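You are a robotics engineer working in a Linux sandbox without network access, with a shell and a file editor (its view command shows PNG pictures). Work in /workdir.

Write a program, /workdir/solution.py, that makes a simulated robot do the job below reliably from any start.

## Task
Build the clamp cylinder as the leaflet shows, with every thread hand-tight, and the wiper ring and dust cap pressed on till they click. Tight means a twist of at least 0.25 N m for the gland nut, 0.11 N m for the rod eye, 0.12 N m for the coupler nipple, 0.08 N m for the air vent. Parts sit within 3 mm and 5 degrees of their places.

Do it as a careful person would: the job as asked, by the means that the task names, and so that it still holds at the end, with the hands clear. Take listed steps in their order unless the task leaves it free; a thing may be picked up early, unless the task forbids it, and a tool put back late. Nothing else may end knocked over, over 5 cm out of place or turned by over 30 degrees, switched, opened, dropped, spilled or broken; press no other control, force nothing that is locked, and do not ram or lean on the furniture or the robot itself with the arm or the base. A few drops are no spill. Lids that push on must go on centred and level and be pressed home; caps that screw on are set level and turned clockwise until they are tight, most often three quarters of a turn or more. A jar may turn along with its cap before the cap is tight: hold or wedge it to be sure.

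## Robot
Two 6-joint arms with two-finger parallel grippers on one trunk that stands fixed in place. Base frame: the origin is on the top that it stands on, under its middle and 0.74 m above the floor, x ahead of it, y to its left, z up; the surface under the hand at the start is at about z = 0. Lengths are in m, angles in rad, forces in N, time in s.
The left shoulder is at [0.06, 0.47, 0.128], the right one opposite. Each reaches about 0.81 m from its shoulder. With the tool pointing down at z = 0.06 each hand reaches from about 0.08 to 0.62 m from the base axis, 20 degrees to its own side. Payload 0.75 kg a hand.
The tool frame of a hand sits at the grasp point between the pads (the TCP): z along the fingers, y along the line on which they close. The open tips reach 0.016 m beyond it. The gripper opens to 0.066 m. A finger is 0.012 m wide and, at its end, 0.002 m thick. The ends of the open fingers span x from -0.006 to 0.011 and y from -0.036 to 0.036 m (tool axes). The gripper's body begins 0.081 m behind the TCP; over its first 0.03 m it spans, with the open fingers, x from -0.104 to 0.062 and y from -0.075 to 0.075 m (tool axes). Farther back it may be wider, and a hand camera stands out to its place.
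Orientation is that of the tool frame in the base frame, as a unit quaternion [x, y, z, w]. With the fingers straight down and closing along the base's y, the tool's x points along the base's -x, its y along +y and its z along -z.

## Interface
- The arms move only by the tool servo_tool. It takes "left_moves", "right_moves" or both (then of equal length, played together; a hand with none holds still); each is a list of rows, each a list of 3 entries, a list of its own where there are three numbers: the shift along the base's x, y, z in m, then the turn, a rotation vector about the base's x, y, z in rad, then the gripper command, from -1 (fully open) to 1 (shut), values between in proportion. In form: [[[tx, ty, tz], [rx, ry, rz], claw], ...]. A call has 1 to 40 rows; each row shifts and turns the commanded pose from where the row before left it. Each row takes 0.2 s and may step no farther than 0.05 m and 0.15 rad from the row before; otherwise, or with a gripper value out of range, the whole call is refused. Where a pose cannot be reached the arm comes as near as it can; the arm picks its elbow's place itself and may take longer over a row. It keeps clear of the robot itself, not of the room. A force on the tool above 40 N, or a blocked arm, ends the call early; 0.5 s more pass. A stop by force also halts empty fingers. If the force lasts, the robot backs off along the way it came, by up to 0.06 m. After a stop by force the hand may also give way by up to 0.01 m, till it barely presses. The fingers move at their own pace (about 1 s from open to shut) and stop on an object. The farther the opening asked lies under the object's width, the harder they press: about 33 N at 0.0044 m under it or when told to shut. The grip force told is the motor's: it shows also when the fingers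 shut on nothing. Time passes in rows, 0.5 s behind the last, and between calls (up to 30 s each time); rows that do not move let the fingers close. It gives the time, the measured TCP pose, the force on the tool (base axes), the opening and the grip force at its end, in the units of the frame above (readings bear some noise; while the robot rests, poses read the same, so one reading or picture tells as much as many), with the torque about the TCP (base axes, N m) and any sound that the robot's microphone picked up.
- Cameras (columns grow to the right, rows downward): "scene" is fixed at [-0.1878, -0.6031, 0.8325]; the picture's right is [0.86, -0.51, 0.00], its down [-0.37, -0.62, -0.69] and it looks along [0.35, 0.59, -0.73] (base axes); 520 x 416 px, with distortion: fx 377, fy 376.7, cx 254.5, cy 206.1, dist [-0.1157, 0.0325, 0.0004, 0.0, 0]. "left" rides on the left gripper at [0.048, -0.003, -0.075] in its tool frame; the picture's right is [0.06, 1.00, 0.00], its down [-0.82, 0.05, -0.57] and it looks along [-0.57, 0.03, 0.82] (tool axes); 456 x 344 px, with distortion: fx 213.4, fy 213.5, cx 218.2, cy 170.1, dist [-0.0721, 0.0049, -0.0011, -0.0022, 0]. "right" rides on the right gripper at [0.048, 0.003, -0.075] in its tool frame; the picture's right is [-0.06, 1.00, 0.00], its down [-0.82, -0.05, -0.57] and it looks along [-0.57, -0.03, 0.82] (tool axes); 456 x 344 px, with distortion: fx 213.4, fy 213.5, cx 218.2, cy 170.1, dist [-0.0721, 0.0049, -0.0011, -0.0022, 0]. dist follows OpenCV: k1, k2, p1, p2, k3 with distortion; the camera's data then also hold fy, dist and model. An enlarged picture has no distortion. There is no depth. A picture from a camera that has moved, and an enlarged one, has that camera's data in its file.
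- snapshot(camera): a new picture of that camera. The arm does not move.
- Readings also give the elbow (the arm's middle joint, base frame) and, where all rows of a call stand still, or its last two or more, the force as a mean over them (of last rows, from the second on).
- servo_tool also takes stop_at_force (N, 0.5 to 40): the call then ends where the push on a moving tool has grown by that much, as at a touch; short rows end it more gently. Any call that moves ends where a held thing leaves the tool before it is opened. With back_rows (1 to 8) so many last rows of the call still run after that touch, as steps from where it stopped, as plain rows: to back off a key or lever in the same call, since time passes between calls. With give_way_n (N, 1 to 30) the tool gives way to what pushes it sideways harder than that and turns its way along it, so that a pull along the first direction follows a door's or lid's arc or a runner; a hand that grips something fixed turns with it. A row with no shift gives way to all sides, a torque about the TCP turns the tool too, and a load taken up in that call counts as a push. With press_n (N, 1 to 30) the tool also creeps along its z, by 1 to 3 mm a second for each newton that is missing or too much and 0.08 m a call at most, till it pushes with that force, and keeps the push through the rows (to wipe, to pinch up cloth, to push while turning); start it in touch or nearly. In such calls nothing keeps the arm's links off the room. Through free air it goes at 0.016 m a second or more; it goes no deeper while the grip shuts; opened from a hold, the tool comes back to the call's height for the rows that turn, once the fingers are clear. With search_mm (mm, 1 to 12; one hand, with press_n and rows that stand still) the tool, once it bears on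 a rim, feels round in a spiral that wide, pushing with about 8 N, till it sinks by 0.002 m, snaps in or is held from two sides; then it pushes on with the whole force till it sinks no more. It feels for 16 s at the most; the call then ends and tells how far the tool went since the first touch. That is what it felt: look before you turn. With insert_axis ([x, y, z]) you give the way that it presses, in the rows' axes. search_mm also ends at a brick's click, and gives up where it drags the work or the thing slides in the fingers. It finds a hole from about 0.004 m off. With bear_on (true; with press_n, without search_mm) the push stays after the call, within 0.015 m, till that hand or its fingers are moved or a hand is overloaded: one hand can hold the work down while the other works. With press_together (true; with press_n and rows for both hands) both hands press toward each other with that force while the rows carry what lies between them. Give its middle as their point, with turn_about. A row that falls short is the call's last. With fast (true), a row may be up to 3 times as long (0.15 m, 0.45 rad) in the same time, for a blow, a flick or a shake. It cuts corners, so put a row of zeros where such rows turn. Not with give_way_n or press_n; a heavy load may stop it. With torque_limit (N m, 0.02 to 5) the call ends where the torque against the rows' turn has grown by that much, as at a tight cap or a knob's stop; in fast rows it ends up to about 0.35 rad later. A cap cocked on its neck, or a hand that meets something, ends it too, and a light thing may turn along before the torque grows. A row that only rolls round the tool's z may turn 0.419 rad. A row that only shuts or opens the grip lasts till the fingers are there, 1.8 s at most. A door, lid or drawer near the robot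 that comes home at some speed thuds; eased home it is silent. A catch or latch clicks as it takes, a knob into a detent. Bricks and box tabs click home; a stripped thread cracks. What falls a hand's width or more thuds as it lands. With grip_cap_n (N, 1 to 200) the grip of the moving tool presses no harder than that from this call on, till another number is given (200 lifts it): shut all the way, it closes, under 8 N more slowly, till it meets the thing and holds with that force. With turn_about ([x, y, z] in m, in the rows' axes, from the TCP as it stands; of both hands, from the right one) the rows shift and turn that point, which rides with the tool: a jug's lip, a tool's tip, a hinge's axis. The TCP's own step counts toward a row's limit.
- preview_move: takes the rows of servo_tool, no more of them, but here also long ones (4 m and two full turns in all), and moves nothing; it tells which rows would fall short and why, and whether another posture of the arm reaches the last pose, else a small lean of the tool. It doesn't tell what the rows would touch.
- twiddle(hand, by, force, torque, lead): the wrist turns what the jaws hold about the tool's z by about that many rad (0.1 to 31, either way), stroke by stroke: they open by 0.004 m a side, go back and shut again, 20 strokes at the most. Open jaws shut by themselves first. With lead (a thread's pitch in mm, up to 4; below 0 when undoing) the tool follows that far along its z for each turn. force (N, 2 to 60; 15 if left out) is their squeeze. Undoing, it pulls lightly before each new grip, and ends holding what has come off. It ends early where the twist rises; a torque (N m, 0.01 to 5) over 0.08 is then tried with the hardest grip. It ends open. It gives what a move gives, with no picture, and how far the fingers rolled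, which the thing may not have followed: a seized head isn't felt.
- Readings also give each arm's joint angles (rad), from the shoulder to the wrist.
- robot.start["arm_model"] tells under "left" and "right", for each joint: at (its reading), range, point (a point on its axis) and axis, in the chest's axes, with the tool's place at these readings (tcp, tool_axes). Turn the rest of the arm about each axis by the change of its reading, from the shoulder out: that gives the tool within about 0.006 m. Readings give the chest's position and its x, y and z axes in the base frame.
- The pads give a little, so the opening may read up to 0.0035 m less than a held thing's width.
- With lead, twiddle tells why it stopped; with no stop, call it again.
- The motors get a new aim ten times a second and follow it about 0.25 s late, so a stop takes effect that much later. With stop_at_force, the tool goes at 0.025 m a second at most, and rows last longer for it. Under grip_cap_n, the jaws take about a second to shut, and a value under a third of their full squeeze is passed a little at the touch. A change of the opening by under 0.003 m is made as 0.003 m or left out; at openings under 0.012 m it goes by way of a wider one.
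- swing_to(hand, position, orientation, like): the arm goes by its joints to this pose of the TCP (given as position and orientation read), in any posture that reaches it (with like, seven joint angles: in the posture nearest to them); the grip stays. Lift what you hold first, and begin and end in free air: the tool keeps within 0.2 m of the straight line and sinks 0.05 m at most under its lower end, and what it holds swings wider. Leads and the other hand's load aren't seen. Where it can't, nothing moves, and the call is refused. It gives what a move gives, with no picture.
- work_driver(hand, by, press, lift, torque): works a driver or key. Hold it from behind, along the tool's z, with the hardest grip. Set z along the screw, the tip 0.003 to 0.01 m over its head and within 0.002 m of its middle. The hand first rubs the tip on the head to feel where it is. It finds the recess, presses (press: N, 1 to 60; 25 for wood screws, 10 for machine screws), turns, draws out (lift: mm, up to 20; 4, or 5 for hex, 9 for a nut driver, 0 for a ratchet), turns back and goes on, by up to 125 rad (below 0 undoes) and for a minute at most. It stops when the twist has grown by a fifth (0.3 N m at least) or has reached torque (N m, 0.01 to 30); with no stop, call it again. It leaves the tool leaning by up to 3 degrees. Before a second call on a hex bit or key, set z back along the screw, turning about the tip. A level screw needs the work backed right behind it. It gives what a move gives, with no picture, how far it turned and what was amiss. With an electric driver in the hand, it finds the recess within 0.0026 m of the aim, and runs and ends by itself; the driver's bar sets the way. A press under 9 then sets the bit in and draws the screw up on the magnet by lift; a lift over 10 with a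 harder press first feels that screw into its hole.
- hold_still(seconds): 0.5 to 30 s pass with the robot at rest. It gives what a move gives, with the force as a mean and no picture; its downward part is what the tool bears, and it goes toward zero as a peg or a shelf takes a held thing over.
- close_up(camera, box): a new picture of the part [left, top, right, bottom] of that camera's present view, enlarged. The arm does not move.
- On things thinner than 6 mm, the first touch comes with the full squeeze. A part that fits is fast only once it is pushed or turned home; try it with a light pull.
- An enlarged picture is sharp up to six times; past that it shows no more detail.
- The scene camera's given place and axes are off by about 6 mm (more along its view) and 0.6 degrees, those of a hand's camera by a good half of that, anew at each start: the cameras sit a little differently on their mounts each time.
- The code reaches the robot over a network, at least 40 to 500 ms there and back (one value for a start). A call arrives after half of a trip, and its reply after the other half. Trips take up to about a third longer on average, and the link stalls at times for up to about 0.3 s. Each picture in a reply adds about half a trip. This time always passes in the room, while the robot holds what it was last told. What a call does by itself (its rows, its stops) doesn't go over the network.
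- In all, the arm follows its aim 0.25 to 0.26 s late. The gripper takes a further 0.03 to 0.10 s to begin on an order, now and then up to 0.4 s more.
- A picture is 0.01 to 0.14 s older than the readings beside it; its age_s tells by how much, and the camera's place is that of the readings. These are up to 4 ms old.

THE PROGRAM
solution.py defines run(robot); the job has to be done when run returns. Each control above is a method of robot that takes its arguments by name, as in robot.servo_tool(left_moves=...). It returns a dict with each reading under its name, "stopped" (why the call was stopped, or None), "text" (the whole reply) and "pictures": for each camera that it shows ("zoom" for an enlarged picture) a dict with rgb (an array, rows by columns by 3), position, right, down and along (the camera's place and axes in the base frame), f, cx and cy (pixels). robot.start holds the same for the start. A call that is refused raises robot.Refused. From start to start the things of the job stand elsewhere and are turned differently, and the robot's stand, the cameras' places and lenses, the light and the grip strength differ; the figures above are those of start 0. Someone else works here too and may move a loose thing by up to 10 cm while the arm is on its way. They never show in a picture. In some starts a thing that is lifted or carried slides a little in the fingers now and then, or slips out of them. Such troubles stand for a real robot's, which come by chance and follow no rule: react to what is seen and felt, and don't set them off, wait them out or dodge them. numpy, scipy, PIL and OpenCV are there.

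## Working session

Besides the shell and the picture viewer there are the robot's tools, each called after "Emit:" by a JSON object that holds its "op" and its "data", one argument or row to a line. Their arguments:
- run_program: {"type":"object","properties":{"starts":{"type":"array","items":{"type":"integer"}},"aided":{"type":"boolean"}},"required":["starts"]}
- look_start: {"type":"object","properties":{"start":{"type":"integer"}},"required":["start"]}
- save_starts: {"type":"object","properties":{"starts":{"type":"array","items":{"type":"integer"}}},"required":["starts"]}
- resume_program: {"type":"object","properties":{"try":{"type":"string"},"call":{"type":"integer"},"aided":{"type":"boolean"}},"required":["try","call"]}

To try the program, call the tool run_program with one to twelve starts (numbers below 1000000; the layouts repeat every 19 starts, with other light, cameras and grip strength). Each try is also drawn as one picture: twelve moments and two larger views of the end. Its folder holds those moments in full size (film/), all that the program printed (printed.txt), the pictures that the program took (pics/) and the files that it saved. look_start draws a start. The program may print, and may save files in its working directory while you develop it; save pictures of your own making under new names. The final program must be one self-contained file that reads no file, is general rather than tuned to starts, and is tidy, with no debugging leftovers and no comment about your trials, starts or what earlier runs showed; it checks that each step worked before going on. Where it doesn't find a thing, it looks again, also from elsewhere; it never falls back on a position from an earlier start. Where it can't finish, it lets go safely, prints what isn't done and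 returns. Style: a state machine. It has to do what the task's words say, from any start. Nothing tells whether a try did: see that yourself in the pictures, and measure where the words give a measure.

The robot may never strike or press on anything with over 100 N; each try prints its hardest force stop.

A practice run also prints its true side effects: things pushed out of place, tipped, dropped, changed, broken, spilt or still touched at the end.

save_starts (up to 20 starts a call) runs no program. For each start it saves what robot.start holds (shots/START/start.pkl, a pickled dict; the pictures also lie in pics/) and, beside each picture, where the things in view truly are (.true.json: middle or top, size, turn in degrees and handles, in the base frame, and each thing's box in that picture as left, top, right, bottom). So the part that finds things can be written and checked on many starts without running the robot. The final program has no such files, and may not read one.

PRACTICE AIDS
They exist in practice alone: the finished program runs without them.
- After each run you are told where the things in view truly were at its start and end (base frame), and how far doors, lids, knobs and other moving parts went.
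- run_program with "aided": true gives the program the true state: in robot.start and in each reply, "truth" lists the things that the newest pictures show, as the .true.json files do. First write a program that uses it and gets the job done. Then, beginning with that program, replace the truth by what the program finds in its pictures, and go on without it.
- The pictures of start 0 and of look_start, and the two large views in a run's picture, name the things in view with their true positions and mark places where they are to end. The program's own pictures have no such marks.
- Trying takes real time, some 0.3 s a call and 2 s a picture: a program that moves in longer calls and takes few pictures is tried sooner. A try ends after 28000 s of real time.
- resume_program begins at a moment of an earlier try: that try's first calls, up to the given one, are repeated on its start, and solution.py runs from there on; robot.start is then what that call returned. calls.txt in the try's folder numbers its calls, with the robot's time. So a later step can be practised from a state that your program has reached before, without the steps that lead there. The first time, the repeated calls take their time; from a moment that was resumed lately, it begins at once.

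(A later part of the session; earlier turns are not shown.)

```bash
cd /workdir; cat src/80_job.py
```

```text
# ---------------------------------------------------------------- the job

class Job:
    """The state machine.  A state is a method that returns the next state."""

    PATIENCE = 20       # grasps and troubles with one part before giving up
    HOVER = 36 * MM     # from this far above a grasp, the open hand can turn freely

    def __init__(self, robot):
        self.world = World(robot)
        self.planner = Planner(self.world)
        self.todo = list(self.world.parts)
        self.arm, self.grasp, self.yaw = self.world.arms[0], None, 0.0
        self.mounts = False     # whether the present grasp is meant to mount the part
        self.levels = []        # the part's height each time the hand had it in its place
        self.fast = False       # whether the part has clicked or become tight
        self.efforts = self.tries = 0

    def run(self, state=None):
        state = state or self.survey
        while state:
            try:
                state = state()
            except Trouble as trouble:
                print(f"{state.__name__}: {trouble}")
                self.efforts += 1
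                state = self.recover if self.efforts < self.PATIENCE + 4 else \
                    None if state == self.stop else self.stop
        print("Not done: " + ", ".join(map(str, self.todo)) if self.todo else "The cylinder is built.")

    @property
    def part(self):
        return self.todo[0]

    @property
    def height(self):
        """How high the foot of the part is above the table."""
        return self.part.pose[2, 3]

    @property
    def skew(self):
        """How far the rod eye has to turn clockwise to lie along the body; 0 for other parts."""
        angle = heading((inverse(self.world.base.pose) @ self.part.pose)[:3, 0])
        return (angle + 0.05) % PI - 0.05 if self.part.flats == 2 else 0

    # states

    def survey(self):
        self.world.survey()
        for thing in self.world.things:
            if thing.trust <= SURE:
                self.world.find(thing)
        return self.choose

    def choose(self):
        """Finds the next part and plans how to take it."""
        if not self.todo or self.efforts >= self.PATIENCE:
            return self.stop
        self.efforts += 1
        self.fast, self.levels, self.tries = False, [], 0
        self.locate(self.world.base)
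        self.locate(self.part)
        self.grasp, self.mounts = self.planner.plan(self.part)
        if self.grasp is None:
            self.part.lose()
            raise Trouble(f"no way to take the {self.part}")
        self.arm = self.grasp.arm
        return self.pick

    def pick(self):
        world, arm, part, grasp = self.world, self.arm, self.part, self.grasp
        self.planner.failed.append(grasp.tool)
        arm.aim_gap(grasp.gap)
        world.reach(arm, raised(grasp.tool, grasp.rise))
        self.look_at(part)
        moved = difference(part.pose, grasp.pose)
        if norm(moved[:3]) > 8 * MM or abs(moved[5]) > 0.2:
            self.planner.failed.pop()
            return self.choose
        self.grasp = Grasp(arm, part, part.pose, grasp.yaw + moved[5], grasp.lean, grasp.turn)
        self.grip(self.grasp)
        self.moved(arm.lift(40 * MM))
        self.look_at_load()
        self.planner.failed.pop()
        return self.insert if self.mounts else self.set_down

    def set_down(self):
        """Puts the part on the table for another grasp, turned if need be."""
        world, planner, arm, part = self.world, self.planner, self.arm, self.part
        _, cell, yaw = planner.stopover(self.grasp, part.local, planner.fitters(part))
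        if cell is None:
            raise Trouble(f"no room to set the {part} down")
        world.reach(arm, raised(planner.laying(self.grasp, part.local, cell, yaw), 25 * MM))
        self.look_at_load()
        goal = planner.laying(self.grasp, part.local, cell, yaw)
        self.descend(goal, (12 * MM, 5 * MM))
        arm.settle(raised(goal, 4 * MM), aside=3 * MM)
        stalls = 0
        while arm.tool[2, 3] > goal[2, 3] - 0.5 * MM and stalls <= (arm.tool[2, 3] > goal[2, 3] + 1.5 * MM):
            before = arm.tool
            self.moved(arm.line(raised(before, -2 * MM)))
            stalls += arm.tool[2, 3] > before[2, 3] - 0.5 * MM
        part.put_at(part.levelled(part.pose))
        planner.carries += not self.grasp.turn
        arm.set_gap(self.grasp.width + 16 * MM)
        self.moved(arm.lift(Grasp(arm, part, part.pose, yaw, self.grasp.lean - self.grasp.turn).rise))
        self.look_at(part)
        return self.choose

    def insert(self):
        """Brings the part over its place and lowers it past the rims on its way."""
        world, arm, part = self.world, self.arm, self.part
        self.locate(world.base)
        ease, self.yaw = self.planner.mounting(arm, part, part.local)
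        if ease == -np.inf:
            return self.set_down
        world.reach(arm, self.aim(part.rims[0] + 12 * MM))
        self.look_at_load()
        self.look_at(world.base)
        world.link.clicked = False
        for rim in part.rims:
            if self.height > rim + 2 * MM:
                self.lower(rim + 4 * MM)
                arm.settle(self.aim(rim + 4 * MM), ahead=part.local[2, 3])
            if not self.lower(max(rim - 5 * MM, part.entry)) and self.height > rim - 1.5 * MM:
                arm.press(10, search_mm=4)
                arm.relax()
                if self.height > rim - 1.5 * MM:
                    raise Trouble(f"the {part} catches on its way")
        self.lower(part.entry)
        self.levels = [self.height]
        wobbles = norm(carry(part.local, [0 * Z, Z * part.waist])[:, :2], axis=1).max() > 2.5 * MM
        return self.let_go if part.torque and wobbles else self.fasten

    def fasten(self):
        if self.part.torque:
            return self.align if self.fast else self.screw
        return self.press if self.part.push or self.part.clicks or len(self.levels) > 1 else self.let_go

    def press(self):
        """Pushes the held part home, as hard as the fingers hold it.  One in the barrel is wriggled."""
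        options = {"search_mm": 4} if self.part.sinks else {}
        self.push(20 if self.part.clicks else min(5 + 5 * len(self.levels), 25), **options)
        return self.let_go

    def tamp(self):
        """Pushes a part that is not home yet from above, with the finger tips."""
        arm, part = self.arm, self.part
        grasp = self.planner.seated(arm, part)
        top = raised(grasp.tool, part.size[2] - part.waist + part.depth)
        self.hover(grasp)
        arm.set_gap(part.tips)
        self.descend(top, [5 * MM])
        if not arm.settle(raised(top, 3 * MM), MM):
            raise Trouble(f"the hand cannot get at the {part}")
        self.levels.append(self.height)
        self.push(30)
        if part.clicks:
            self.judge(self.world.link.clicked)
        self.world.base.put_at(self.world.base.pose)
        self.moved(arm.lift(20 * MM))
        arm.set_gap(part.width + 8 * MM)
        return self.check

    def screw(self):
        """One stroke of the hand: brisk while the seat is far, slow near it, and at last by feel.

        It presses where the thread has yet to catch, and where the rod would turn along.
        """
        arm, part = self.arm, self.part
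        start, stop = arm.q[5], None
        end = start + self.planner.free_roll(arm, arm.q, 1) - 0.15
        near = start + (self.height - part.seat - 1.2 * MM) / part.pitch * 2 * PI
        pressed = part.push or self.height > self.levels[0] - part.pitch
        while arm.q[5] < end - 0.1 and not stop:
            brisk = arm.q[5] < near - 0.3
            angle = (min(near, end) if brisk else end) - arm.q[5]
            options = {"press_n": max(3, part.push * (0.5 if brisk else 0.8))} if pressed else {}
            sink = 0 if pressed else angle / 2 / PI * part.pitch
            stop = arm.roll(angle, 0.14 if brisk else 0.06, sink, torque_limit=0.08 + part.torque / 2, **options)
        self.efforts += (arm.q[5] - start) / 2 / PI * part.pitch / (1.5 * MM)
        if stop and "torque" not in stop:
            raise Trouble(stop)
        if stop or part.push and arm.q[5] > near:
            self.judge(self.tighten())
        if pressed:
            arm.relax()
        return self.align if self.fast else self.let_go

    def align(self):
        """Turns the eye, and the rod with it, on until it lies along the body."""
        angle = min(self.skew, self.planner.free_roll(self.arm, self.arm.q, 1))
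        if angle > 0.02:
            self.moved(self.arm.roll(angle, 0.1))
        return self.let_go

    def let_go(self):
        arm, part, base = self.arm, self.part, self.world.base
        part.put_on(base, frame(part.port + Z * self.height, (inverse(base.pose) @ part.pose)[:3, :3]))
        base.put_at(base.pose)      # a new spot, since it may have slid
        arm.set_gap(part.width + (16 if part.flats else 8) * MM)
        self.moved(arm.lift(self.HOVER))
        return self.check

    def check(self):
        """Looks whether the part is home.  If it may not be, the hand first turns back for a new grip."""
        world, arm, part = self.world, self.arm, self.part
        self.locate(world.base)
        self.hover(self.planner.seated(arm, part, part.torque and (not self.fast or self.skew > 0.05)))
        base_shows = world.measure(arm, world.base)
        if not world.measure_mounted(arm, part):
            missing = part if base_shows else world.base
            if missing is not part or not (part.sinks and self.levels):
                missing.lose()
                raise Trouble(f"the {missing} is not in its place")
            part.local = frame(Z * part.seat)
        self.fast |= part.clicks and world.link.clicked
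        if self.height > part.seat + part.play:
            self.fast = False
        elif self.skew < 0.05 and (self.fast or not (part.torque or part.clicks)):
            self.todo.pop(0)
            self.efforts = self.planner.carries = 0
            return self.choose
        self.efforts += 0.2 if part.torque else 2
        if self.efforts >= self.PATIENCE:
            return self.stop
        engaged = part.push or self.height < part.entry + 2 * MM
        return self.tamp if part.tips and engaged else self.regrip

    def regrip(self):
        """Takes the part anew where it sits."""
        grasp = self.planner.seated(self.arm, self.part)
        self.hover(grasp)
        self.grip(grasp)
        self.levels.append(self.height)
        return self.fasten

    def recover(self):
        """Frees the hand after a trouble and sees what has become of the part."""
        world, arm = self.world, self.arm
        part = world.load(arm)
        if part and self.levels:
            return self.let_go
        if part and world.base.pose is not None:
            x, y, z = carry(inverse(world.base.pose), part.pose[:3, 3]) - part.port
            if np.hypot(x, y) < 5 * MM and z < (part.rims[0] if arm.gap < 5 * MM else part.entry + 2 * MM):
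                self.levels = [self.height]
                return self.let_go
            if np.hypot(x, y) < 15 * MM and arm.gap > 5 * MM:
                self.moved(arm.lift(max(part.rims[0] - z, 0) + 5 * MM))
        if part and arm.gap > 5 * MM:
            self.moved(arm.lift(15 * MM))
            return self.insert if self.mounts and self.efforts % 4 and self.efforts < self.PATIENCE \
                else self.set_down
        if part:
            part.lose()
        arm.set_gap(arm.gap + 16 * MM * (arm.claw > 0))
        self.moved(arm.lift(30 * MM))
        return self.check if self.todo and self.part.parent is world.base else self.choose

    def stop(self):
        """Puts down what the hand still holds, and takes the hand clear."""
        arm, part = self.arm, self.world.load(self.arm)
        if part:
            arm.line(raised(arm.tool, -carry(part.pose, part.points)[:, 2].min()), stop_at_force=12)
            part.put_at(part.pose)
            arm.set_gap(OPEN)
            arm.lift(50 * MM)
        self.world.park(arm)

    # what the states share

    def moved(self, stop):
        if stop:
            raise Trouble(stop)

    def locate(self, thing):
        if thing.pose is None and not self.world.find(thing):
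            self.efforts += 3
            if thing is self.part:      # it may have fallen into its place
                thing.put_on(self.world.base, frame(thing.port + Z * thing.entry))
            raise Trouble(f"the {thing} is nowhere to be seen")

    def look_at(self, thing):
        if not self.world.measure(self.arm, thing):
            thing.lose()
            raise Trouble(f"the {thing} is not where it was")

    def look_at_load(self):
        if self.arm.gap < 5 * MM:
            raise Trouble(f"the {self.part} is not in the fingers")
        if not self.world.measure_held(self.arm, self.part):
            self.mounts = False

    def hover(self, grasp):
        """Brings the hand over a grasp, by a mere turn where that will do."""
        arm, goal = self.arm, raised(grasp.tool, self.HOVER)
        angle = arm.solve(grasp.tool)[5] - arm.q[5]
        free = self.planner.free_roll(arm, arm.q, np.sign(angle))
        if norm((arm.tool - goal)[:3, 3]) > 12 * MM or abs(angle) > free + 0.2:
            self.world.reach(arm, goal)
        elif abs(angle) > 0.15:
            self.moved(arm.roll(angle, 0.4))

    def descend(self, goal, heights):
        """Lowers the hand in stages to some heights above a pose."""
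        for height in heights:
            for _ in range(2):
                self.moved(self.arm.line(raised(goal, height)))
                if self.arm.tool[2, 3] < goal[2, 3] + height + 8 * MM:
                    break
            else:
                raise Trouble("something is in the hand's way")

    def grip(self, grasp):
        arm, part = self.arm, self.part
        above = arm.tool[2, 3] - grasp.tool[2, 3]
        self.descend(grasp.tool, [height for height in (14 * MM, 5 * MM) if height < above])
        aside = 1.2 * MM if part.torque and stands(part.pose) or part.parent else 2 * MM
        if not arm.settle(grasp.tool, aside, 1.2 * MM if grasp.tool[2, 3] < 22 * MM else aside):
            raise Trouble(f"the hand cannot get at the {part}")
        arm.set_gap(0, grip_cap_n=part.squeeze)
        if abs(arm.gap - grasp.width + 1.5 * MM) > 5 * MM:
            raise Trouble(f"the fingers did not close on the {part}")
        local = inverse(arm.tool) @ part.pose
        part.put_on(arm, frame(-Y * np.mean(part.between_pads(local))) @ local)

    def aim(self, height):
        return self.planner.over_port(self.part, self.part.local, self.yaw, height)

    def lower(self, height):
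        """Lowers the held part in short stages; tells whether it got that far."""
        stalls = 0
        while self.height > height + 1.2 * MM and stalls < 2:
            before = self.height
            way = min(before - height, 14 * MM)
            self.moved(self.arm.line(self.aim(before - way), 4 * MM))
            stalls = stalls + 1 if before - self.height < 0.3 * way else 0
        return stalls < 2

    def judge(self, fast):
        """Takes in how a full effort ended.  After many at its seat, a part is as fast as it gets."""
        self.tries += self.levels[-1] < self.part.seat + (2 if self.part.clicks else 1) * MM
        self.fast = fast or self.tries > 3
        if self.fast and not fast:
            print(f"The {self.part} is at its seat, but it is not sure to be fast.")

    def push(self, most, **options):
        """Pushes harder and harder, up to some force or until it clicks."""
        for force in range(10, most + 1, 5):
            stop = self.arm.press(force, **options)
            if self.part.clicks and self.world.link.clicked or stop and not options:
                break
        self.arm.relax()

    def tighten(self):
        """Turns on in small steps, to well over the twist asked if the fingers hold; tells if it is tight."""
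        arm, part, twists = self.arm, self.part, [0.0]
        for push in np.linspace(1, 1.4, 13) * part.push:
            if arm.roll(0.02, 0.1, **({"press_n": push} if push else {})):
                break
            twists.append(arm.twist)
            if min(twists[-2] + 0.08, twists[-1]) > 1.7 * part.torque + WRIST_FRICTION + 0.04:
                break
        return np.convolve(twists, [0.5, 0.5]).max() > 1.3 * part.torque + WRIST_FRICTION


def run(robot):
    Job(robot).run()
```

```bash
cd /workdir; cat src/60_things.py src/50_view.py
```

```text
# ---------------------------------------------------------------- things and their recognition

SURE = 0.85     # the quality of a fit that leaves no doubt


class Thing:
    """A thing of the job.  It is at a spot, on a parent (thing or arm), or lost.

    It can rest on the table at each of its tilts, in degrees and the likeliest first;
    at a tilt below 0 it lies on its edge.
    """

    def __init__(self, name, tint, tilts=(0,), turned=False, clarity=0.78):
        self.name, self.tint, self.shape = name, tint, SHAPES[name]
        self.clarity = np.resize(clarity, 2)    # how well it usually shows, standing and lying
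        self.twists = [np.eye(4)]               # turns about its axis that are easily mistaken
        self.points = skin(self.shape, 4 * MM)
        low, high = self.points.min(0), self.points.max(0)
        self.centre, self.size = (low + high) / 2, high - low
        self.tilts, self.turned = np.radians(tilts), turned
        self.spot = self.parent = self.local = None
        self.last_seen, self.trust = None, 0.0

    def __str__(self):
        return self.name

    @property
    def pose(self):
        if self.parent is not None:
            return None if self.parent.pose is None else self.parent.pose @ self.local
        return self.spot.pose if self.spot else None

    @property
    def middle(self):
        return carry(self.pose, self.centre)

    @property
    def body(self):
        return self.shape, self.pose

    def put_at(self, pose):
        self.spot, self.parent = Spot(pose), None

    def put_on(self, parent, local):
        self.spot, self.parent, self.local, self.trust = None, parent, local, 1.0

    def lose(self):
        self.last_seen, self.trust = self.middle, 0.0
        self.spot = self.parent = None

    def resting(self, middle, yaw, tilt):
        """Its pose on the table with its middle over a point."""
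        rotation = rot(Z * yaw) @ rot(X * abs(tilt)) @ rot(Z * PI / 2 * (tilt < 0))
        position = middle - rotation @ self.centre
        position[2] = -(self.points @ rotation[2]).min() if tilt else 0
        return frame(position, rotation)

    def ways_to_rest(self, view, pixel):
        """The resting poses that show its middle at a pixel, or its foot if it is slender."""
        anchors = [self.centre] + [0.15 * self.centre] * int(self.size[2] > 3 * self.size[0])
        for anchor, tilt in itertools.product(anchors, self.tilts[:1 if self.last_seen is None else None]):
            alike = self.turned and abs(np.sin(tilt)) < 0.1
            for yaw in [0] if alike else np.arange(20) * PI / 10:
                pose = self.resting(np.zeros(3), yaw, tilt)
                point = carry(pose, anchor)
                yield frame(view.on_level(pixel, point[2]) - point) @ pose

    def levelled(self, pose):
        """The resting pose nearest to a measured one."""
        tilt = self.tilts[np.argmin(abs(abs(self.tilts) - angle_between(pose[:3, 2], Z)))]
        yaw = heading(pose[:3, 2]) + PI / 2 if abs(np.sin(tilt)) > 0.1 else heading(pose[:3, 0])
        return self.resting(carry(pose, self.centre), yaw, tilt)


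class Part(Thing):
    """A thing to be mounted, with heights in mm.

    The pads hold it at its waist, and the finger tips reach deeper by depth.
    Its foot goes down over the port, past the rims, to where it enters; from
    there it falls, is pushed, or is screwed to its seat.  Where a pinch is too
    weak for the push, the finger tips press on it from above, tips apart.
    """

    def __init__(self, name, tint, tilts, waist, depth, width, rims, entry, seat, port=(0, 0),
                 flats=0, clarity=0.78, squeeze=200, push=0, clicks=False, torque=0, pitch=0, tips=0):
        super().__init__(name, tint, tilts, not flats, clarity)
        self.waist, self.depth, self.width = waist * MM, depth * MM, width * MM
        self.rims, self.entry, self.seat = np.array(rims) * MM, entry * MM, seat * MM
        self.port = np.r_[port[:2], 0] * MM
        self.flats, self.squeeze = flats, squeeze
        self.push, self.clicks, self.torque, self.pitch = push, clicks, torque, pitch * MM
        self.tips, self.sinks = tips * MM, entry - seat > 20
        self.play = (15 if self.sinks else 4 if push and not torque else 2.5) * MM
        self.twists += [spin(PI / 6)] * (flats == 6)

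    def between_pads(self, local):
        """From where to where it reaches across the jaws, given its pose in the tool frame."""
        points = carry(local, self.points)
        across = points[points[:, 2] < max(TIP + 2 * MM, points[:, 2].min() + MM), 1]
        return across.min(), across.max()


def parts_in_order():
    return [
        Part("air vent", "brass", (90, 0, 180), 14, 2.5, 17, [88], 84, 79.7, VENT_PORT,
             flats=6, clarity=0.66, torque=0.08, pitch=0.8),
        Part("coupler nipple", "grey", (90, 0, 180), 15.5, 3, 22, [54], 48, 43.2, NIPPLE_PORT,
             flats=6, clarity=0.58, torque=0.12, pitch=1.3),
        Part("dust cap", "red", (0, 180, 90), 12, 5, 23, [84], 70, 65, NIPPLE_PORT,
             clicks=True, tips=11.5),
        Part("piston rod", "grey", (0, 95), 96, 6, 18, [112], 25, 24.5, clarity=0.63),
        Part("stop tube", "grey", (0, 90), 15, 6, 26, [183.5, 166], 104, 44.5),
        Part("return spring", "green", (0, 90), 26, 6, 35.4, [183.5, 112], 95, 44.5,
             clarity=(0.78, 0.55), squeeze=15),
        Part("guide bush", "brass", (0, 180, 77), 18, 5, 46, [183.5, 166, 112], 103, 98),
        Part("rod seal", "blue", (0, 90), 4, 2, 30, [183.5, 166], 122, 120, push=10, tips=22),
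        Part("gland nut", "grey", (0, 180, 90), 14, 6, 58, [183.5, 137, 120, 112], 105.5, 99.4,
             torque=0.25, pitch=1.5),
        Part("wiper ring", "grey", (0, 180, 90), 6, 2.5, 35, [183.5, 159], 135, 131,
             clicks=True, tips=23.5),
        Part("rod eye", "grey", (97, 0, -82), 35, 9, 16, [183.5], 175.5, 170.3,
             flats=2, clarity=0.66, push=20, torque=0.11, pitch=1.25)]


def square(half, steps):
    return grid(*[np.linspace(-half, half, 2 * steps + 1)] * 2)


def match(view, thing, guesses, reach, spread, others, expected=()):
    """The best fit of a thing at any expected pose or up to reach pixels from any guess.

    Its quality, about 1 for a true fit, joins the evidence of colour and edges.
    """
    def slide(pose, half, steps, edges):
        shifts = square(half, steps)
        merit = view.filling(thing.tint, (thing.shape, pose), others, shifts)
        if edges:
            _, pixels, normals = view.outline(thing.shape, pose, others)
            if len(pixels):
                merit = merit + view.agreement(pixels, normals, shifts, round(half / steps))
        middle = carry(pose, thing.centre)
        moved = view.on_level(view.project(middle) + shifts[merit.argmax()], middle[2])
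        return merit.max(), frame(moved - middle) @ pose

    found = sorted((slide(pose, reach, 8, False) for pose in guesses), key=lambda f: -f[0])
    best = None
    for pose in [*expected] + [pose for merit, pose in found[:4] if merit > max(0.15, found[0][0] - 0.2)]:
        scale = view.pixel_size(carry(pose, thing.centre))
        pose = slide(pose, max(reach / 5, 3 * MM / scale), 6, True)[1]
        fit = Fit(view, thing.shape, pose, spread, others, reach=max(2 * MM, thing.size.max() / 25))
        filling = view.filling(thing.tint, (thing.shape, fit.pose), others, np.zeros((1, 2)))[0]
        fit.quality = np.sqrt(max(filling, 0) * max(fit.score, 0)) / thing.clarity[int(abs(pose[2, 2]) < 0.9)]
        if best is None or fit.quality > best.quality:
            best = fit
    return best


def best_fit(view, shape, guesses, spread, others, axes=np.eye(3)):
    """The best fit from any of the guesses, which come with the likeliest first."""
    best = None
    for count, guess in enumerate(guesses):
        fit = Fit(view, shape, guess, spread, others, axes, 3 * MM)
        if best is None or fit.score > best.score + 0.06:
            best = fit
        if best.score > max(0.4, 0.65 - 0.015 * count):
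            break
    return best


def blobs(mask):
    """The pixels of each patch of a mask, the largest first."""
    count, labels = cv2.connectedComponents(mask.astype(np.uint8))
    sizes = np.bincount(labels.ravel())
    return [np.argwhere(labels == i)[:, ::-1]
            for i in sorted(range(1, count), key=lambda i: -sizes[i]) if sizes[i] > 20]


def grown(mask, pixels):
    return cv2.dilate(mask.astype(np.uint8), np.ones((2 * pixels + 1,) * 2, np.uint8)) > 0
# ---------------------------------------------------------------- pictures

# Colours as log(red / green) and log(blue / green), less those of the table.
TINTS = {"grey": (-0.38, 0.11), "green": (-0.7, -0.25), "blue": (-0.55, 0.6), "red": (0.5, 0.03),
         "brass": (-0.1, -0.42), "wood": (-0.19, -0.16)}


class View:
    """One picture of a hand camera, free of distortion."""

    def __init__(self, picture, arm):
        rgb = np.asarray(picture["rgb"])
        self.f, self.middle = picture["f"], np.array([picture["cx"], picture["cy"]])
        self.size = np.array(rgb.shape[1::-1])
        if "dist" in picture:
            lens = np.array([[self.f, 0, self.middle[0]], [0, picture["fy"], self.middle[1]], Z])
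            ideal = np.array([[self.f, 0, self.middle[0]], [0, self.f, self.middle[1]], Z])
            rgb = cv2.undistort(rgb, lens, np.array(picture["dist"], float), None, ideal)
        self.rgb = rgb
        self.tones = cv2.GaussianBlur(np.sqrt(rgb.astype(np.float32) / 255), (0, 0), 0.8)
        self.arm, self.q, self.gap = arm, arm.q_of(picture), arm.gap
        self.slopes, self.tints = {}, {}
        logs = np.log(cv2.GaussianBlur(rgb.astype(np.float32), (0, 0), 0.8) + 4)
        colour = logs[..., ::2] - logs[..., 1:2]
        reddish = (abs(colour - [0.5, -0.17]) < 0.24).all(-1) & (rgb[..., 0] > 70)
        if "dist" in picture and reddish.mean() > 0.08:
            arm.table_colour = np.median(colour[reddish], axis=0)
        self.colour = (colour - arm.table_colour).astype(np.float32)

    @property
    def tool(self):
        return self.arm.tool_at(self.q)

    @property
    def pose(self):
        return self.tool @ self.arm.mount

    def fingers(self):
        tool = self.tool
        return [(shape, tool @ pose) for shape, pose in fingers(self.gap)]

    def project(self, points):
        seen = carry(inverse(self.pose), points)
        return seen[..., :2] / np.maximum(seen[..., 2:], 2 * MM) * self.f + self.middle

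    def rays(self, pixels):
        slopes = (np.asarray(pixels, float) - self.middle) / self.f
        return np.concatenate([slopes, np.ones_like(slopes[..., :1])], -1) @ self.pose[:3, :3].T

    def on_level(self, pixels, height):
        """Where the rays through some pixels meet a level plane."""
        rays, eye = self.rays(pixels), self.pose[:3, 3]
        return eye + rays * (height - eye[2]) / np.minimum(rays[..., 2:], -1e-3)

    def pixel_size(self, point):
        return carry(inverse(self.pose), point)[2] / self.f

    def contains(self, pixels, margin=4):
        return ((pixels > margin) & (pixels < self.size - 1 - margin)).all(-1)

    def tint(self, name):
        """How strongly each pixel shows a tint, from 0 to 1."""
        if name not in self.tints:
            if name == "table":
                strength = np.clip(2 - norm(self.colour, axis=-1) / 0.1, 0, 1)
            else:
                pure = np.array(TINTS[name])
                along = self.colour @ pure / (pure @ pure)
                aside = abs(self.colour @ [-pure[1], pure[0]]) / (pure @ pure)
                strength = np.clip((along - 0.3) / 0.45, 0, 1) \
                    * np.clip((0.65 - aside / np.maximum(along, 0.3)) / 0.25, 0, 1)
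            self.tints[name] = strength.astype(np.float32)
        return self.tints[name]

    def cover(self, bodies):
        """The mask of the pixels that the bodies cover."""
        mask = np.zeros(self.size[::-1], np.uint8)
        to_camera = inverse(self.pose)
        for shape, pose in bodies:
            for solid in shape:
                points = carry(pose, solid.points)
                points = points[carry(to_camera, points)[:, 2] > 5 * MM]
                if len(points) > 2 and not solid.cut:
                    corners = self.project(points).clip(-2e4, 2e4).round().astype(np.int32)
                    cv2.fillConvexPoly(mask, cv2.convexHull(corners), 1)
        return mask

    def outline(self, shape, pose, others=()):
        """The visible edge points of a body, with their pixels and normals."""
        eye = self.pose[:3, 3]
        spacing = max(1.2 * MM, 6 * self.pixel_size(pose[:3, 3]))
        edges = [solid.edges(carry(inverse(pose), eye), spacing) for solid in shape]
        points, directions = map(np.vstack, zip(*edges))
        points, directions = carry(pose, points), directions @ pose[:3, :3].T
        pixels = self.project(points)
        tangents = self.project(points + directions * 0.1 * MM) - pixels
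        shown = self.contains(pixels)
        shown[shown] = ~hidden(points[shown], eye, [(shape, pose), *self.fingers(), *others])
        return points[shown], pixels[shown], unit(tangents[shown] @ [[0, 1], [-1, 0]])

    def find_edges(self, pixels, normals, reach):
        """The offset of the best edge along each normal, and its weight."""
        half = int(np.ceil(2 * reach)) + 3
        offsets = np.arange(-half, half + 1) * 0.5
        profiles = 0
        for aside in (-1.5, 0, 1.5):
            probes = ((pixels + aside * normals @ [[0, 1], [-1, 0]])[:, None]
                      + normals[:, None] * offsets[:, None]).astype(np.float32)
            profiles = profiles + cv2.remap(self.tones, probes, None, cv2.INTER_LINEAR,
                                            borderMode=cv2.BORDER_REPLICATE) / 3
        slope = norm(profiles[:, 2:] - profiles[:, :-2], axis=2)
        before, here, after = slope[:, :-2], slope[:, 1:-1], slope[:, 2:]
        offsets = offsets[2:-2]
        merit = ((here >= after) & (here > before)) * np.minimum(here, 0.06) \
            * np.exp(-0.5 * (offsets / (0.6 * reach)) ** 2)
        best = np.arange(len(pixels)), merit.argmax(1)
        bow = np.minimum(before[best] - 2 * here[best] + after[best], -1e-9)
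        weights = np.clip((here[best] - 0.008) / 0.03, 0, 1) * (merit[best] > 0)
        shifts = np.clip(0.25 * (before[best] - after[best]) / bow, -0.5, 0.5)
        return offsets[best[1]] + shifts, weights

    def agreement(self, pixels, normals, shifts, blur):
        """For each shift, how well the picture's edges run along an outline (up to 1)."""
        if blur not in self.slopes:
            tones = cv2.GaussianBlur(self.tones, (0, 0), blur) if blur else self.tones
            dx, dy = (cv2.Sobel(tones, cv2.CV_32F, *d) * np.hypot(1, blur) / 8 for d in ((1, 0), (0, 1)))
            self.slopes[blur] = np.dstack([(dx * dx).sum(2), (dx * dy).sum(2), (dy * dy).sum(2)])
        probes = (shifts[:, None] + pixels).astype(np.float32)
        xx, xy, yy = np.moveaxis(cv2.remap(self.slopes[blur], probes, None, cv2.INTER_LINEAR), -1, 0)
        u, v = normals.T
        across = np.maximum(xx * u * u + 2 * xy * u * v + yy * v * v, 0)
        energy = xx + yy + 1e-9
        return ((2 * (across / energy) ** 2 - 0.75) / 1.25 * energy / (energy + 0.012 ** 2)).mean(1)

    def filling(self, tint, body, others, shifts):
        """For each shift, how well a tint fills a body's silhouette and ends there (up to 1)."""
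        inside, blocked = self.cover([body]), self.cover([*self.fingers(), *others])
        width = max(2.5, 0.14 * np.sqrt(inside.sum()))
        around = cv2.distanceTransform(1 - inside, cv2.DIST_L2, 3)
        means = []
        for mask in (inside > 0, (around > 1) & (around < 1 + width)):
            pixels = np.argwhere(mask & (blocked == 0))[:, ::-1]
            if len(pixels) < 10:
                return np.zeros(len(shifts))
            pixels = pixels[np.linspace(0, len(pixels) - 1, 199).astype(int)]
            probes = (shifts[:, None] + pixels).astype(np.float32)
            means.append(cv2.remap(self.tint(tint), probes, None, cv2.INTER_NEAREST).mean(1))
        return means[0] - means[1]


class Fit:
    """A body's pose, drawn onto the edges in a view.

    The spread tells how far the pose may be from the first guess: shifts along
    and turns about the given axes.
    """

    def __init__(self, view, shape, guess, spread, others=(), axes=np.eye(3), reach=2 * MM):
        self.view, self.pose, self.score, self.count = view, guess, 0.0, 0
        scale = max(min(view.pixel_size(carry(guess, solid.centre)) for solid in shape), 0.02 * MM)
        prior = np.kron(np.eye(2), axes.T) / np.array(spread)[:, None]
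        fine = max(1.5, 0.4 * MM / scale)
        for reach in np.geomspace(max(reach / scale, 2 * fine), fine, 5):
            points, pixels, normals = view.outline(shape, self.pose, others)
            if len(points) < 12:
                self.score = 0.0
                return
            offsets, weights = view.find_edges(pixels, normals, reach)
            jacobian = self.jacobian(points, normals)
            step, drift = np.zeros(6), prior @ difference(self.pose, guess)
            for _ in range(4):
                misses = jacobian @ step - offsets
                trust = weights / (1 + (4 * misses / reach) ** 2) / (0.8 * reach) ** 2
                self.hessian = jacobian.T @ (jacobian * trust[:, None])
                self.gradient = jacobian.T @ (trust * misses)
                change = np.linalg.solve(self.hessian + prior.T @ prior,
                                         -self.gradient - prior.T @ (drift + prior @ step))
                step += change
            self.gradient += self.hessian @ change
            self.pose = nudged(self.pose, step)
        _, pixels, normals = view.outline(shape, self.pose, others)
        self.count = len(pixels)
        if self.count:
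            self.score = view.agreement(pixels, normals, np.zeros((1, 2)), 0)[0]

    def jacobian(self, points, normals):
        """How a nudge of the pose moves the edge points along their normals."""
        camera = self.view.pose
        seen = carry(inverse(camera), points)
        pulls = np.c_[normals, -(normals * seen[:, :2]).sum(1) / seen[:, 2]]
        pulls = pulls * self.view.f / seen[:, 2:] @ camera[:3, :3].T
        return np.c_[pulls, np.cross(points - self.pose[:3, 3], pulls)]
```

```bash
cd /workdir; cat src/40_arm.py; cat src/20_solids.py | sed -n 90,157p; cat src/30_shapes.py
```

```text
# ---------------------------------------------------------------- the arms

OPEN = 66 * MM
TIP = 16 * MM                   # how far the finger tips reach beyond the tool's origin
WRIST_FRICTION = 0.1            # the part of a twist reading that never reaches the fingers
FAST, SLOW = 35 * MM, 8 * MM    # ways per row


class Trouble(Exception):
    """A step did not work; the state machine decides what follows."""


class Arm:
    """One arm: its kinematics, its calibration and its moves.

    Joint vectors are in the motors' terms, mirrored for the left arm so that
    both arms are alike.  Poses are the true ones as far as calibrated.
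    """

    JOINTS = [0, 1, 3, 4, 5, 6]
    AXES = np.array([Z, Y, Y, Z, Y, Z])
    DEAD_BAND = np.array([3.2, 5.5, 5, 0.5, 0.5, 2]) * 1e-3

    def __init__(self, link, side):
        self.link, self.side = link, side
        start = link.last
        model = start["arm_model"][side]
        points = np.array(model["point"])[self.JOINTS] + start["chest position"]
        axes = np.array(model["axis"])[self.JOINTS]
        angles = np.array(model["at"])[self.JOINTS]
        self.signs = np.where(self.AXES[:, 2] > 0, np.sign(axes[0, 2]), 1)
        self.limits = np.sort(np.array(model["range"])[self.JOINTS].T * self.signs, axis=0)
        self.shoulder = points[1]
        turns = self.turns(angles * self.signs)
        tool = frame(np.add(model["tcp"], start["chest position"]), turns[5])
        self.upper = turns[1].T @ (points[2] - points[1]) * [1, 0, 1]
        self.fore = norm(points[4] - points[2])
        self.flange = frame(Z * norm(tool[:3, 3] - points[4]))
        self.offsets = np.zeros(6)
        self.lens = start["pictures"][side]
        self.given_mount = inverse(tool) @ camera_pose(self.lens)
        self.mount = self.given_mount
        self.slack = np.zeros(6)
        self.claw = -1.0
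        self.table_colour = np.array([0.43, -0.18])

    # kinematics

    def turns(self, q):
        return list(itertools.accumulate(map(rot, self.AXES * q[:, None]), np.matmul))

    def chain(self, q):
        """The tool's pose, and a point and the axis of each joint."""
        turns = self.turns(q)
        elbow = self.shoulder + turns[1] @ self.upper
        wrist = elbow + turns[2][:, 2] * self.fore
        points = np.array([self.shoulder] * 2 + [elbow] + [wrist] * 3)
        axes = np.einsum("ijk,ik->ij", turns, self.AXES)
        return frame(wrist, turns[5]) @ self.flange, points, axes

    def tool_at(self, q):
        return self.chain(q + self.offsets)[0]

    def solve(self, pose, spare=0.06):
        """The joints for a pose, elbow up and wrist bent down, or None."""
        wrist = pose @ inverse(self.flange)
        arm = wrist[:3, 3] - self.shoulder
        upper, span = norm(self.upper), norm(arm)
        bend = (span ** 2 - upper ** 2 - self.fore ** 2) / (2 * upper * self.fore)
        if abs(bend) > 0.985:
            return None
        bend, crook = np.arccos(bend), np.arctan2(self.upper[0], self.upper[2])
        lean = np.arccos(arm[2] / span) - np.arcsin(self.fore * np.sin(bend) / span)
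        q = np.array([heading(arm), lean - crook, bend + crook, 0, 0, 0])
        rest = rot(Y * -(q[1] + q[2])) @ rot(Z * -q[0]) @ wrist[:3, :3]
        q[3:] = heading(rest[:2, 2]), np.arccos(rest[2, 2]), np.arctan2(rest[2, 1], -rest[2, 0])
        q = wrap(q - self.offsets)
        inside = (q > self.limits[0] + spare) & (q < self.limits[1] - spare)
        return q if inside.all() and q[4] > 0.25 else None

    def aloft(self, waist, radius, yaw=0.0, tilt=0.0):
        """A posture with the fingers above all that stands on the table."""
        place = self.shoulder * [1, 1, 0] + [radius * np.cos(waist), radius * np.sin(waist), 0.31]
        return self.solve(frame(place, pointing(waist + yaw, tilt)), 0.15)

    def rising(self, q, height, radius=1.0, room=lambda q: 1.0):
        """Postures that lift the hand straight up.  If need be it leans, draws in or dodges for room."""
        path = [q]
        while len(path) < 40:
            pose = self.tool_at(path[-1])
            inward = (self.shoulder - pose[:3, 3]) * [1, 1, 0]
            lift, across = min(15 * MM, height - pose[2, 3]), np.cross(Z, unit(inward))
            if lift < MM and norm(inward) < radius:
                break
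            up, draw, side = np.c_[[Z * lift, unit(inward) * 15 * MM, across * 15 * MM], np.zeros((3, 3))]
            steps = [up, up + np.r_[0, 0, 0, across * 0.06], up + draw, draw, up + side, up - side, up - draw]
            options = [self.solve(nudged(pose, step), np.r_[[0.03] * 5, -1])
                       for step in (steps if lift >= MM else [draw])]
            options = [np.clip(q, *(self.limits * 0.99)) for q in options
                       if q is not None and abs(q - path[-1]).max() < 0.5
                       and self.bend(q) > min(0.35, self.bend(path[-1]) - 0.001)]
            if not options:
                break
            enough = min(12 * MM, room(path[-1]) - 0.3 * MM)
            path.append(options[0] if room(options[0]) > enough else
                        max(options, key=lambda q: min(room(q), enough)))
        return path

    def room(self, q, points, obstacles):
        """How much room the links and some points that ride with the tool have, up to 3 cm."""
        tool, joints, _ = self.chain(q + self.offsets)
        crook = self.shoulder + self.turns(q)[1] @ (self.upper * [0.33, 0, 1])
        links = clearance(np.vstack([crook, np.linspace(joints[2], joints[3], 8)]), obstacles, 0.07)
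        # The robot will not take the middle of its hand nearer to the arm's foot than this.
        middle = carry(self.chain(q)[0], points[abs(points[:, 0]) < 36 * MM])
        guarded = clearance(middle, [(KEEP_OUT, frame(self.shoulder * [1, 1, 0]))])
        return min(clearance(carry(tool, points), obstacles), links - 0.04, guarded)

    def bend(self, q):
        """How far the elbow is from straight."""
        return q[2] + self.offsets[2] - np.arctan2(self.upper[0], self.upper[2])

    def strain(self, q):
        """How awkward a posture is: about 0 at ease and 1 near the arm's limits."""
        return (2 * max(0, 0.8 - self.bend(q)) + 2 * max(0, 0.7 - q[4]) + 2 * max(0, q[4] - 1.85)
                + 0.15 * abs(q[3]) + 0.08 * abs(q[5]))

    # readings

    def read(self, name):
        return self.link.last[f"{self.side}_{name}"]

    @property
    def q(self):
        """The joint readings, refined by the finer position reading."""
        q = np.array(self.read("joint angles"))[self.JOINTS] * self.signs
        tool, points, axes = self.chain(q)
        jacobian = np.cross(axes, tool[:3, 3] - points).T
        miss = self.read("position") - tool[:3, 3]
        return q + jacobian.T @ np.linalg.solve(jacobian @ jacobian.T + 0.03 * np.eye(3), miss)

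    def q_of(self, picture):
        """The joints at which a picture of the hand's camera was taken."""
        q, goal = self.q, camera_pose(picture) @ inverse(self.given_mount)
        for _ in range(2):
            tool, points, axes = self.chain(q)
            jacobian = np.c_[np.cross(axes, tool[:3, 3] - points), axes].T
            q = q + np.linalg.lstsq(jacobian, difference(goal, tool), rcond=1e-3)[0]
        return q

    @property
    def tool(self):
        return self.tool_at(self.q)

    pose = tool

    @property
    def gap(self):
        return self.read("finger_gap")

    @property
    def twist(self):
        """The torque with which the hand turns a thing clockwise."""
        return self.read("ft_torque")[2]

    def bodies(self, q):
        """The hand and both links as bodies."""
        tool, points, _ = self.chain(q + self.offsets)
        found = [(PALM, tool)] + [(shape, tool @ pose) for shape, pose in fingers(self.gap)]
        for a, b in (points[1:3], points[2:4]):
            found.append((LINK, frame(a, aligning(Z, b - a))))
        return found

    # moves

    def send(self, rows, **options):
        """Plays rows of shift and turn; tells why the arm stopped, if it did."""
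        for first in range(0, len(rows), 40):
            moves = [[list(row[:3]), list(row[3:]), self.claw] for row in rows[first:first + 40]]
            reply = self.link.call("servo_tool", **{f"{self.side}_moves": moves}, **options)
            if reply["stopped"]:
                self.slack = np.zeros(6)
                return reply["stopped"]
        return None

    def command(self, q):
        """The commanded pose that holds the soft joints at q against weight and friction."""
        tool, points, axes = self.chain(q)
        hand, ahead = carry(tool, -0.11 * Z), np.cross(axes[1], Z)
        sag = np.zeros(6)
        sag[1] = (0.030 * (hand - points[1]) + 0.043 * (points[2] - points[1])) @ ahead
        sag[2] = 0.032 * (hand - points[2]) @ ahead
        return self.chain(q - sag + self.slack * self.DEAD_BAND)[0]

    def follow(self, path, **options):
        """Goes through joint vectors."""
        poses = [self.command(path[0])]
        for before, q in zip(path, path[1:]):
            self.slack = np.where(abs(q - before) > 3e-4, np.sign(q - before), self.slack)
            poses.append(self.command(q))
        stop = self.send([difference(b, a) for a, b in zip(poses, poses[1:])], **options)
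        if not stop:
            crept = np.clip(self.slack - (self.q - path[-1]) / self.DEAD_BAND, -1, 1)
            self.slack = np.where(np.ptp(path, axis=0) < 3e-3, crept, self.slack)
        return stop

    def paced(self, corners, pace):
        """A joint path through the corners, in rows that ease in and out."""
        fine = np.vstack([np.linspace(a, b, 1 + int(20 * abs(b - a).max()), endpoint=False)
                          for a, b in zip(corners, corners[1:])] + [corners[-1]])
        poses = [self.chain(q)[0] for q in fine]
        steps = np.array([difference(b, a) for a, b in zip(poses, poses[1:])])
        rows = np.max([norm(steps[:, :3], axis=1) / pace, norm(steps[:, 3:], axis=1) / 0.12,
                       abs(np.diff(fine, axis=0)).max(1) / 0.15], axis=0)
        done = np.r_[0, np.cumsum(rows + 1e-9)]
        count = int(done[-1]) + 1 + 2 * (done[-1] > 1)
        speed = np.minimum(1, np.minimum(np.arange(count) + 1, count - np.arange(count)) / 2)
        marks = np.r_[0, np.cumsum(speed)] / speed.sum() * done[-1]
        return np.array([np.interp(marks, done, column) for column in fine.T]).T

    def line(self, goal, pace=SLOW, **options):
        """Moves the tool straight to a pose."""
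        start = self.tool
        step = difference(goal, start)
        count = int(max(norm(step[:3]) / pace, norm(step[3:]) / 0.1)) + 1
        path = [self.solve(nudged(start, step * (k + 1) / count), 0) for k in range(count)]
        if any(q is None for q in path):
            raise Trouble(f"out of the {self.side} arm's reach")
        return self.follow([self.q] + path, **options)

    def correct(self, goal):
        """One short step to a pose, which leaves alone the joints that are nearly right."""
        q, aim = self.q, self.solve(goal, 0)
        if aim is None:
            raise Trouble(f"out of the {self.side} arm's reach")
        return self.follow(self.paced([q, np.where(abs(aim - q) < 7e-4, q, aim)], 20 * MM))

    def settle(self, goal, aside=0.7 * MM, height=2 * MM, ahead=0.02):
        """Corrects the tool until a point ahead of it is near its goal; tells if it came close."""
        lead, pushed = frame(Z * ahead), np.zeros(3)
        for _ in range(8):
            miss = difference(goal @ lead, self.tool @ lead)
            if norm(miss[:2]) < aside and abs(miss[2]) < height and norm(miss[3:]) < 0.02:
                return True
            pushed += miss[:3]
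            if norm(pushed) > 20 * MM:
                break
            self.correct(goal)
        return norm(difference(goal @ lead, self.tool @ lead)[:3]) < aside + 2.5 * MM

    def lift(self, height):
        """Lifts the hand, twice if it has been weighing on something."""
        goal = self.tool[2, 3] + height
        for _ in range(2):
            path = self.rising(self.q, goal)
            stop = self.follow(self.paced(path + path[-1:], SLOW))
            if stop or self.tool[2, 3] > goal - 9 * MM:
                break
        return stop

    def roll(self, angle, step, sink=0.0, **options):
        """Turns the hand about its axis, clockwise from above, while it sinks."""
        q = self.q
        end = self.solve(raised(self.tool, -sink), -1) if sink else None
        end = np.r_[(q if end is None else end)[:5], q[5] + angle]
        return self.follow(np.linspace(q, end, 2 + int(abs(angle) / step)), **options)

    def press(self, force, **options):
        return self.send(np.zeros((6, 6)), press_n=force, **options)

    def relax(self):
        """Takes the push off the tool, which stays where it is."""
        self.send([np.r_[Z * MM, 0, 0, 0]] * 8, stop_at_force=1)

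    def aim_gap(self, gap):
        """Sets the opening that the fingers take on during the next move."""
        self.claw = float(np.clip(1 - 2 * gap / OPEN, -1, 1))

    def set_gap(self, gap, **options):
        """Moves the fingers.  That shakes the joints, so no pull is left on them first."""
        q, before = self.q, self.gap
        pulling, self.slack = self.command(q), np.zeros(6)
        self.aim_gap(gap)
        self.send([difference(self.command(q), pulling), np.zeros(6)], **options)
        while abs(self.gap - gap) > 4 * MM and abs(self.gap - before) > MM and self.read("grip_force") < 8:
            before = self.gap
            self.send(np.zeros((1, 6)))


class Link:
    """The robot, with its latest readings and whether a click was heard."""

    def __init__(self, robot):
        self.robot, self.last, self.clicked = robot, dict(robot.start), False

    def call(self, control, **arguments):
        try:
            reply = getattr(self.robot, control)(**arguments)
        except self.robot.Refused as refusal:
            raise Trouble(f"refused: {refusal}") from None
        self.last.update(reply)
        self.clicked |= any(sound in str(reply.get("heard")) for sound in ("snap", "click"))
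        return reply


def camera_pose(picture):
    axes = np.transpose([picture["right"], picture["down"], picture["along"]])
    return frame(picture["position"], Rotation.from_matrix(axes).as_matrix())

def box(xs, ys, zs):
    return Block(grid(xs, ys, zs))


def prism(sides, across, zs):
    """A regular prism with a pair of flats facing along y."""
    angles = PI / 2 + (np.arange(sides) + 0.5) * 2 * PI / sides
    radius = across / 2 / np.cos(PI / sides)
    return Block([(radius * np.cos(a), radius * np.sin(a), z) for a in angles for z in zs])


def bore(radius, low, high, at=(0, 0, 0), turn=(0, 0, 0)):
    return Lathe([(radius, low), (radius, high)], at, turn, cut=True)


def within(shape, points):
    """Which points lie inside a shape, which is a list of solids."""
    inside = np.zeros(points.shape[:-1], bool)
    for solid in sorted(shape, key=lambda solid: solid.cut):
        near = ((points - solid.centre) ** 2).sum(-1) < (solid.radius + MM) ** 2
        if near.any():
            gap = solid.gap(points[near])
            if solid.cut:
                inside[near] &= gap > 0.1 * MM
            else:
                inside[near] |= gap < -0.1 * MM
    return inside


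SIGHT_STEPS = np.cumsum(np.linspace(0.4, 5, 90)) * MM


def hidden(points, eye, bodies):
    """Which points the bodies, pairs of shape and pose, hide from the eye."""
    rays, lengths = unit(eye - points), norm(eye - points, axis=1)
    blocked = np.zeros(len(points), bool)
    for shape, pose in bodies:
        centres = carry(pose, [solid.centre for solid in shape])[:, None] - points
        radii = np.array([solid.radius for solid in shape])[:, None]
        ahead = np.clip((centres * rays).sum(-1), 0, lengths)
        near = norm(centres - ahead[..., None] * rays, axis=-1) < radii
        which = np.flatnonzero(near.any(0) & ~blocked)
        if len(which):
            first = np.where(near, np.maximum(ahead - radii, 0), np.inf).min(0)[which]
            steps = np.minimum(first[:, None] + SIGHT_STEPS, lengths[which, None])
            probes = points[which, None] + rays[which, None] * steps[..., None]
            blocked[which] = within(shape, carry(inverse(pose), probes)).any(1)
    return blocked


def clearance(points, bodies, enough=0.03):
    """The least gap between the points and the bodies, up to enough."""
    least = enough
    for shape, pose in bodies:
        local = carry(inverse(pose), points)
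        low, high = local.min(0), local.max(0)
        for solid in shape:
            off = norm(solid.centre - np.clip(solid.centre, low, high))
            if not solid.cut and off < solid.radius + least:
                least = min(least, solid.gap(local).min())
    return least


def gaps(points, bodies):
    """The gap between each point and the nearest of the bodies."""
    return np.min([solid.gap(carry(inverse(pose), points))
                   for shape, pose in bodies for solid in shape if not solid.cut], axis=0)
# ---------------------------------------------------------------- the things, in mm

VENT_PORT, NIPPLE_PORT = (-60, 0, 88), (74, 0, 54)
BARREL_TOP = 112 * MM
VENT_HOLE, NIPPLE_HOLE = (28, 0, 20), (-28, 0, 20)

SHAPES = {
    "cylinder body": [
        box((-61.8, 94.9), (-37.8, 37.8), (1.2, 11)),
        box((57, 91), (-17, 17), (12, 54)),
        box((-72, -20), (-12, 12), (67.1, 88)),
        Lathe([(25.9, 22), (25.9, 96.5), (23.4, 96.5), (23.4, 111.9)]),
        bore(20.8, 24.5, 111.9), bore(5.9, -12, 0, VENT_PORT), bore(7.5, -12, 0, NIPPLE_PORT),
        *(bore(5.4, 1, 12, (x, y, 0)) for x in (-50, 82) for y in (-27, 27))],
    "fitting holder": [
        box((-55, 55), (-26, 26), (0, 20)),
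        bore(5.6, -15, 0, VENT_HOLE), bore(7.2, -15, 0, NIPPLE_HOLE)],
    "air vent": [
        Lathe([(3.5, 0), (4.8, 1.5), (4.8, 9)]), prism(6, 17, (9.3, 18.7)),
        Lathe([(7, 19), (5.5, 30)])],
    "coupler nipple": [
        Lathe([(5, 0), (6.5, 1.5), (6.5, 10)]), prism(6, 22, (10.5, 20.7)),
        Lathe([(7.4, 21), (7.4, 28.3)]), Lathe([(6.3, 28.3), (6.3, 31.3)]),
        Lathe([(7.4, 31.3), (7.4, 36.8), (6.8, 38.4), (5.5, 40)]), bore(3, 39.5, 40)],
    "dust cap": [Lathe([(11.5, 0), (11.5, 21), (10, 22.6)]), bore(8, 0, 19)],
    "piston rod": [
        Lathe([(19.5, 0.5), (19.5, 18)]),
        Lathe([(9, 18), (9, 142.6), (6, 145), (6, 157), (4, 159)])],
    "stop tube": [Lathe([(13, 0.5), (13, 29.5)]), bore(9.5, 0.5, 29.5)],
    "return spring": [Lathe([(17.7, 1), (17.7, 52)]), bore(14.3, 1, 52)],
    "guide bush": [Lathe([(19.6, 0.5), (19.6, 14), (23, 14), (23, 21.6)]), bore(9.55, 0.5, 21.6)],
    "rod seal": [Lathe([(15, 0), (15, 8)]), bore(9.5, 0, 8)],
    "gland nut": [
        Lathe([(29, 0), (29, 28.4), (27, 32.9), (12.2, 32.9), (12.2, 39)]),
        bore(9.6, 29, 39), bore(24, 0, 29)],
    "wiper ring": [
        Lathe([(17.6, 0.3), (17.6, 10.1), (9.7, 11.8)]), bore(14, 0.3, 8), bore(9.55, 8, 11.8)],
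    "rod eye": [
        Lathe([(12, 0), (12, 14.4), (8, 20)]), bore(6.5, 0, 13),
        Lathe([(15.4, -8), (16.9, -6.5), (16.9, 6.5), (15.4, 8)], (0, 0, 35), X * PI / 2),
        bore(7.6, -8, 8, (0, 0, 35), X * PI / 2)],
    "leaflet": [Block([(x, y, z) for x in (-210, 210)
                       for y, z in ((-96, 0), (96, 0), (96, 265))])],
}

TRUNK = [
    Lathe([(51, 0), (51, 55), (42, 55), (42, 90)]),
    Lathe([(24, 0), (24, 700)], (20, 0, 30), -Y * 0.31)]
ARM_FOOT = [Lathe([(105, 0), (105, 11)]), Lathe([(67, 0), (67, 85)]), Lathe([(45, 85), (45, 160)]),
            box((-195, 0), (-50, 50), (0, 65))]
KEEP_OUT = [Lathe([(96, 0), (109, 40), (100, 80), (94, 120), (80, 160), (70, 195)])]
WALLS = ([box((620, 800), (-800, 800), (0, 700)), box((-400, 800), (655, 800), (0, 700)),
          box((-400, 800), (-800, -655), (0, 700))], np.eye(4))

FINGERS = [[Block([(x, side * y, z) for xs, ys, z in (
    ((-2.7, 8.6), (0, 2.2), 15.8), ((-18, 22), (2, 24), -44),
    ((-21, 25), (4, 24), -62), ((-16, 20), (5, 26), -81)) for x in xs for y in ys])]
    for side in (-1, 1)]
PALM = [
    box((-35, 35), (-75, 75), (-115, -81)),
    box((-118, -30), (-28, 28), (-150, -83)),
    box((30, 62), (-10, 10), (-115, -68)),
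    box((-32, 32), (-32, 32), (-225, -115))]


def skin(shape, spacing):
    return np.vstack([solid.skin(spacing) for solid in shape if not solid.cut])


FINGER_SKINS = [skin(finger, 5 * MM) for finger in FINGERS]
PALM_SKIN = skin(PALM, 12 * MM)
LINK = [Lathe([(38, 0), (38, 305)])]


def fingers(gap):
    """Both fingers as bodies in the tool frame."""
    return [(finger, frame(Y * side * gap / 2)) for finger, side in zip(FINGERS, (-1, 1))]


def hand_skin(gap):
    return np.vstack([PALM_SKIN, FINGER_SKINS[0] - Y * gap / 2, FINGER_SKINS[1] + Y * gap / 2])
```

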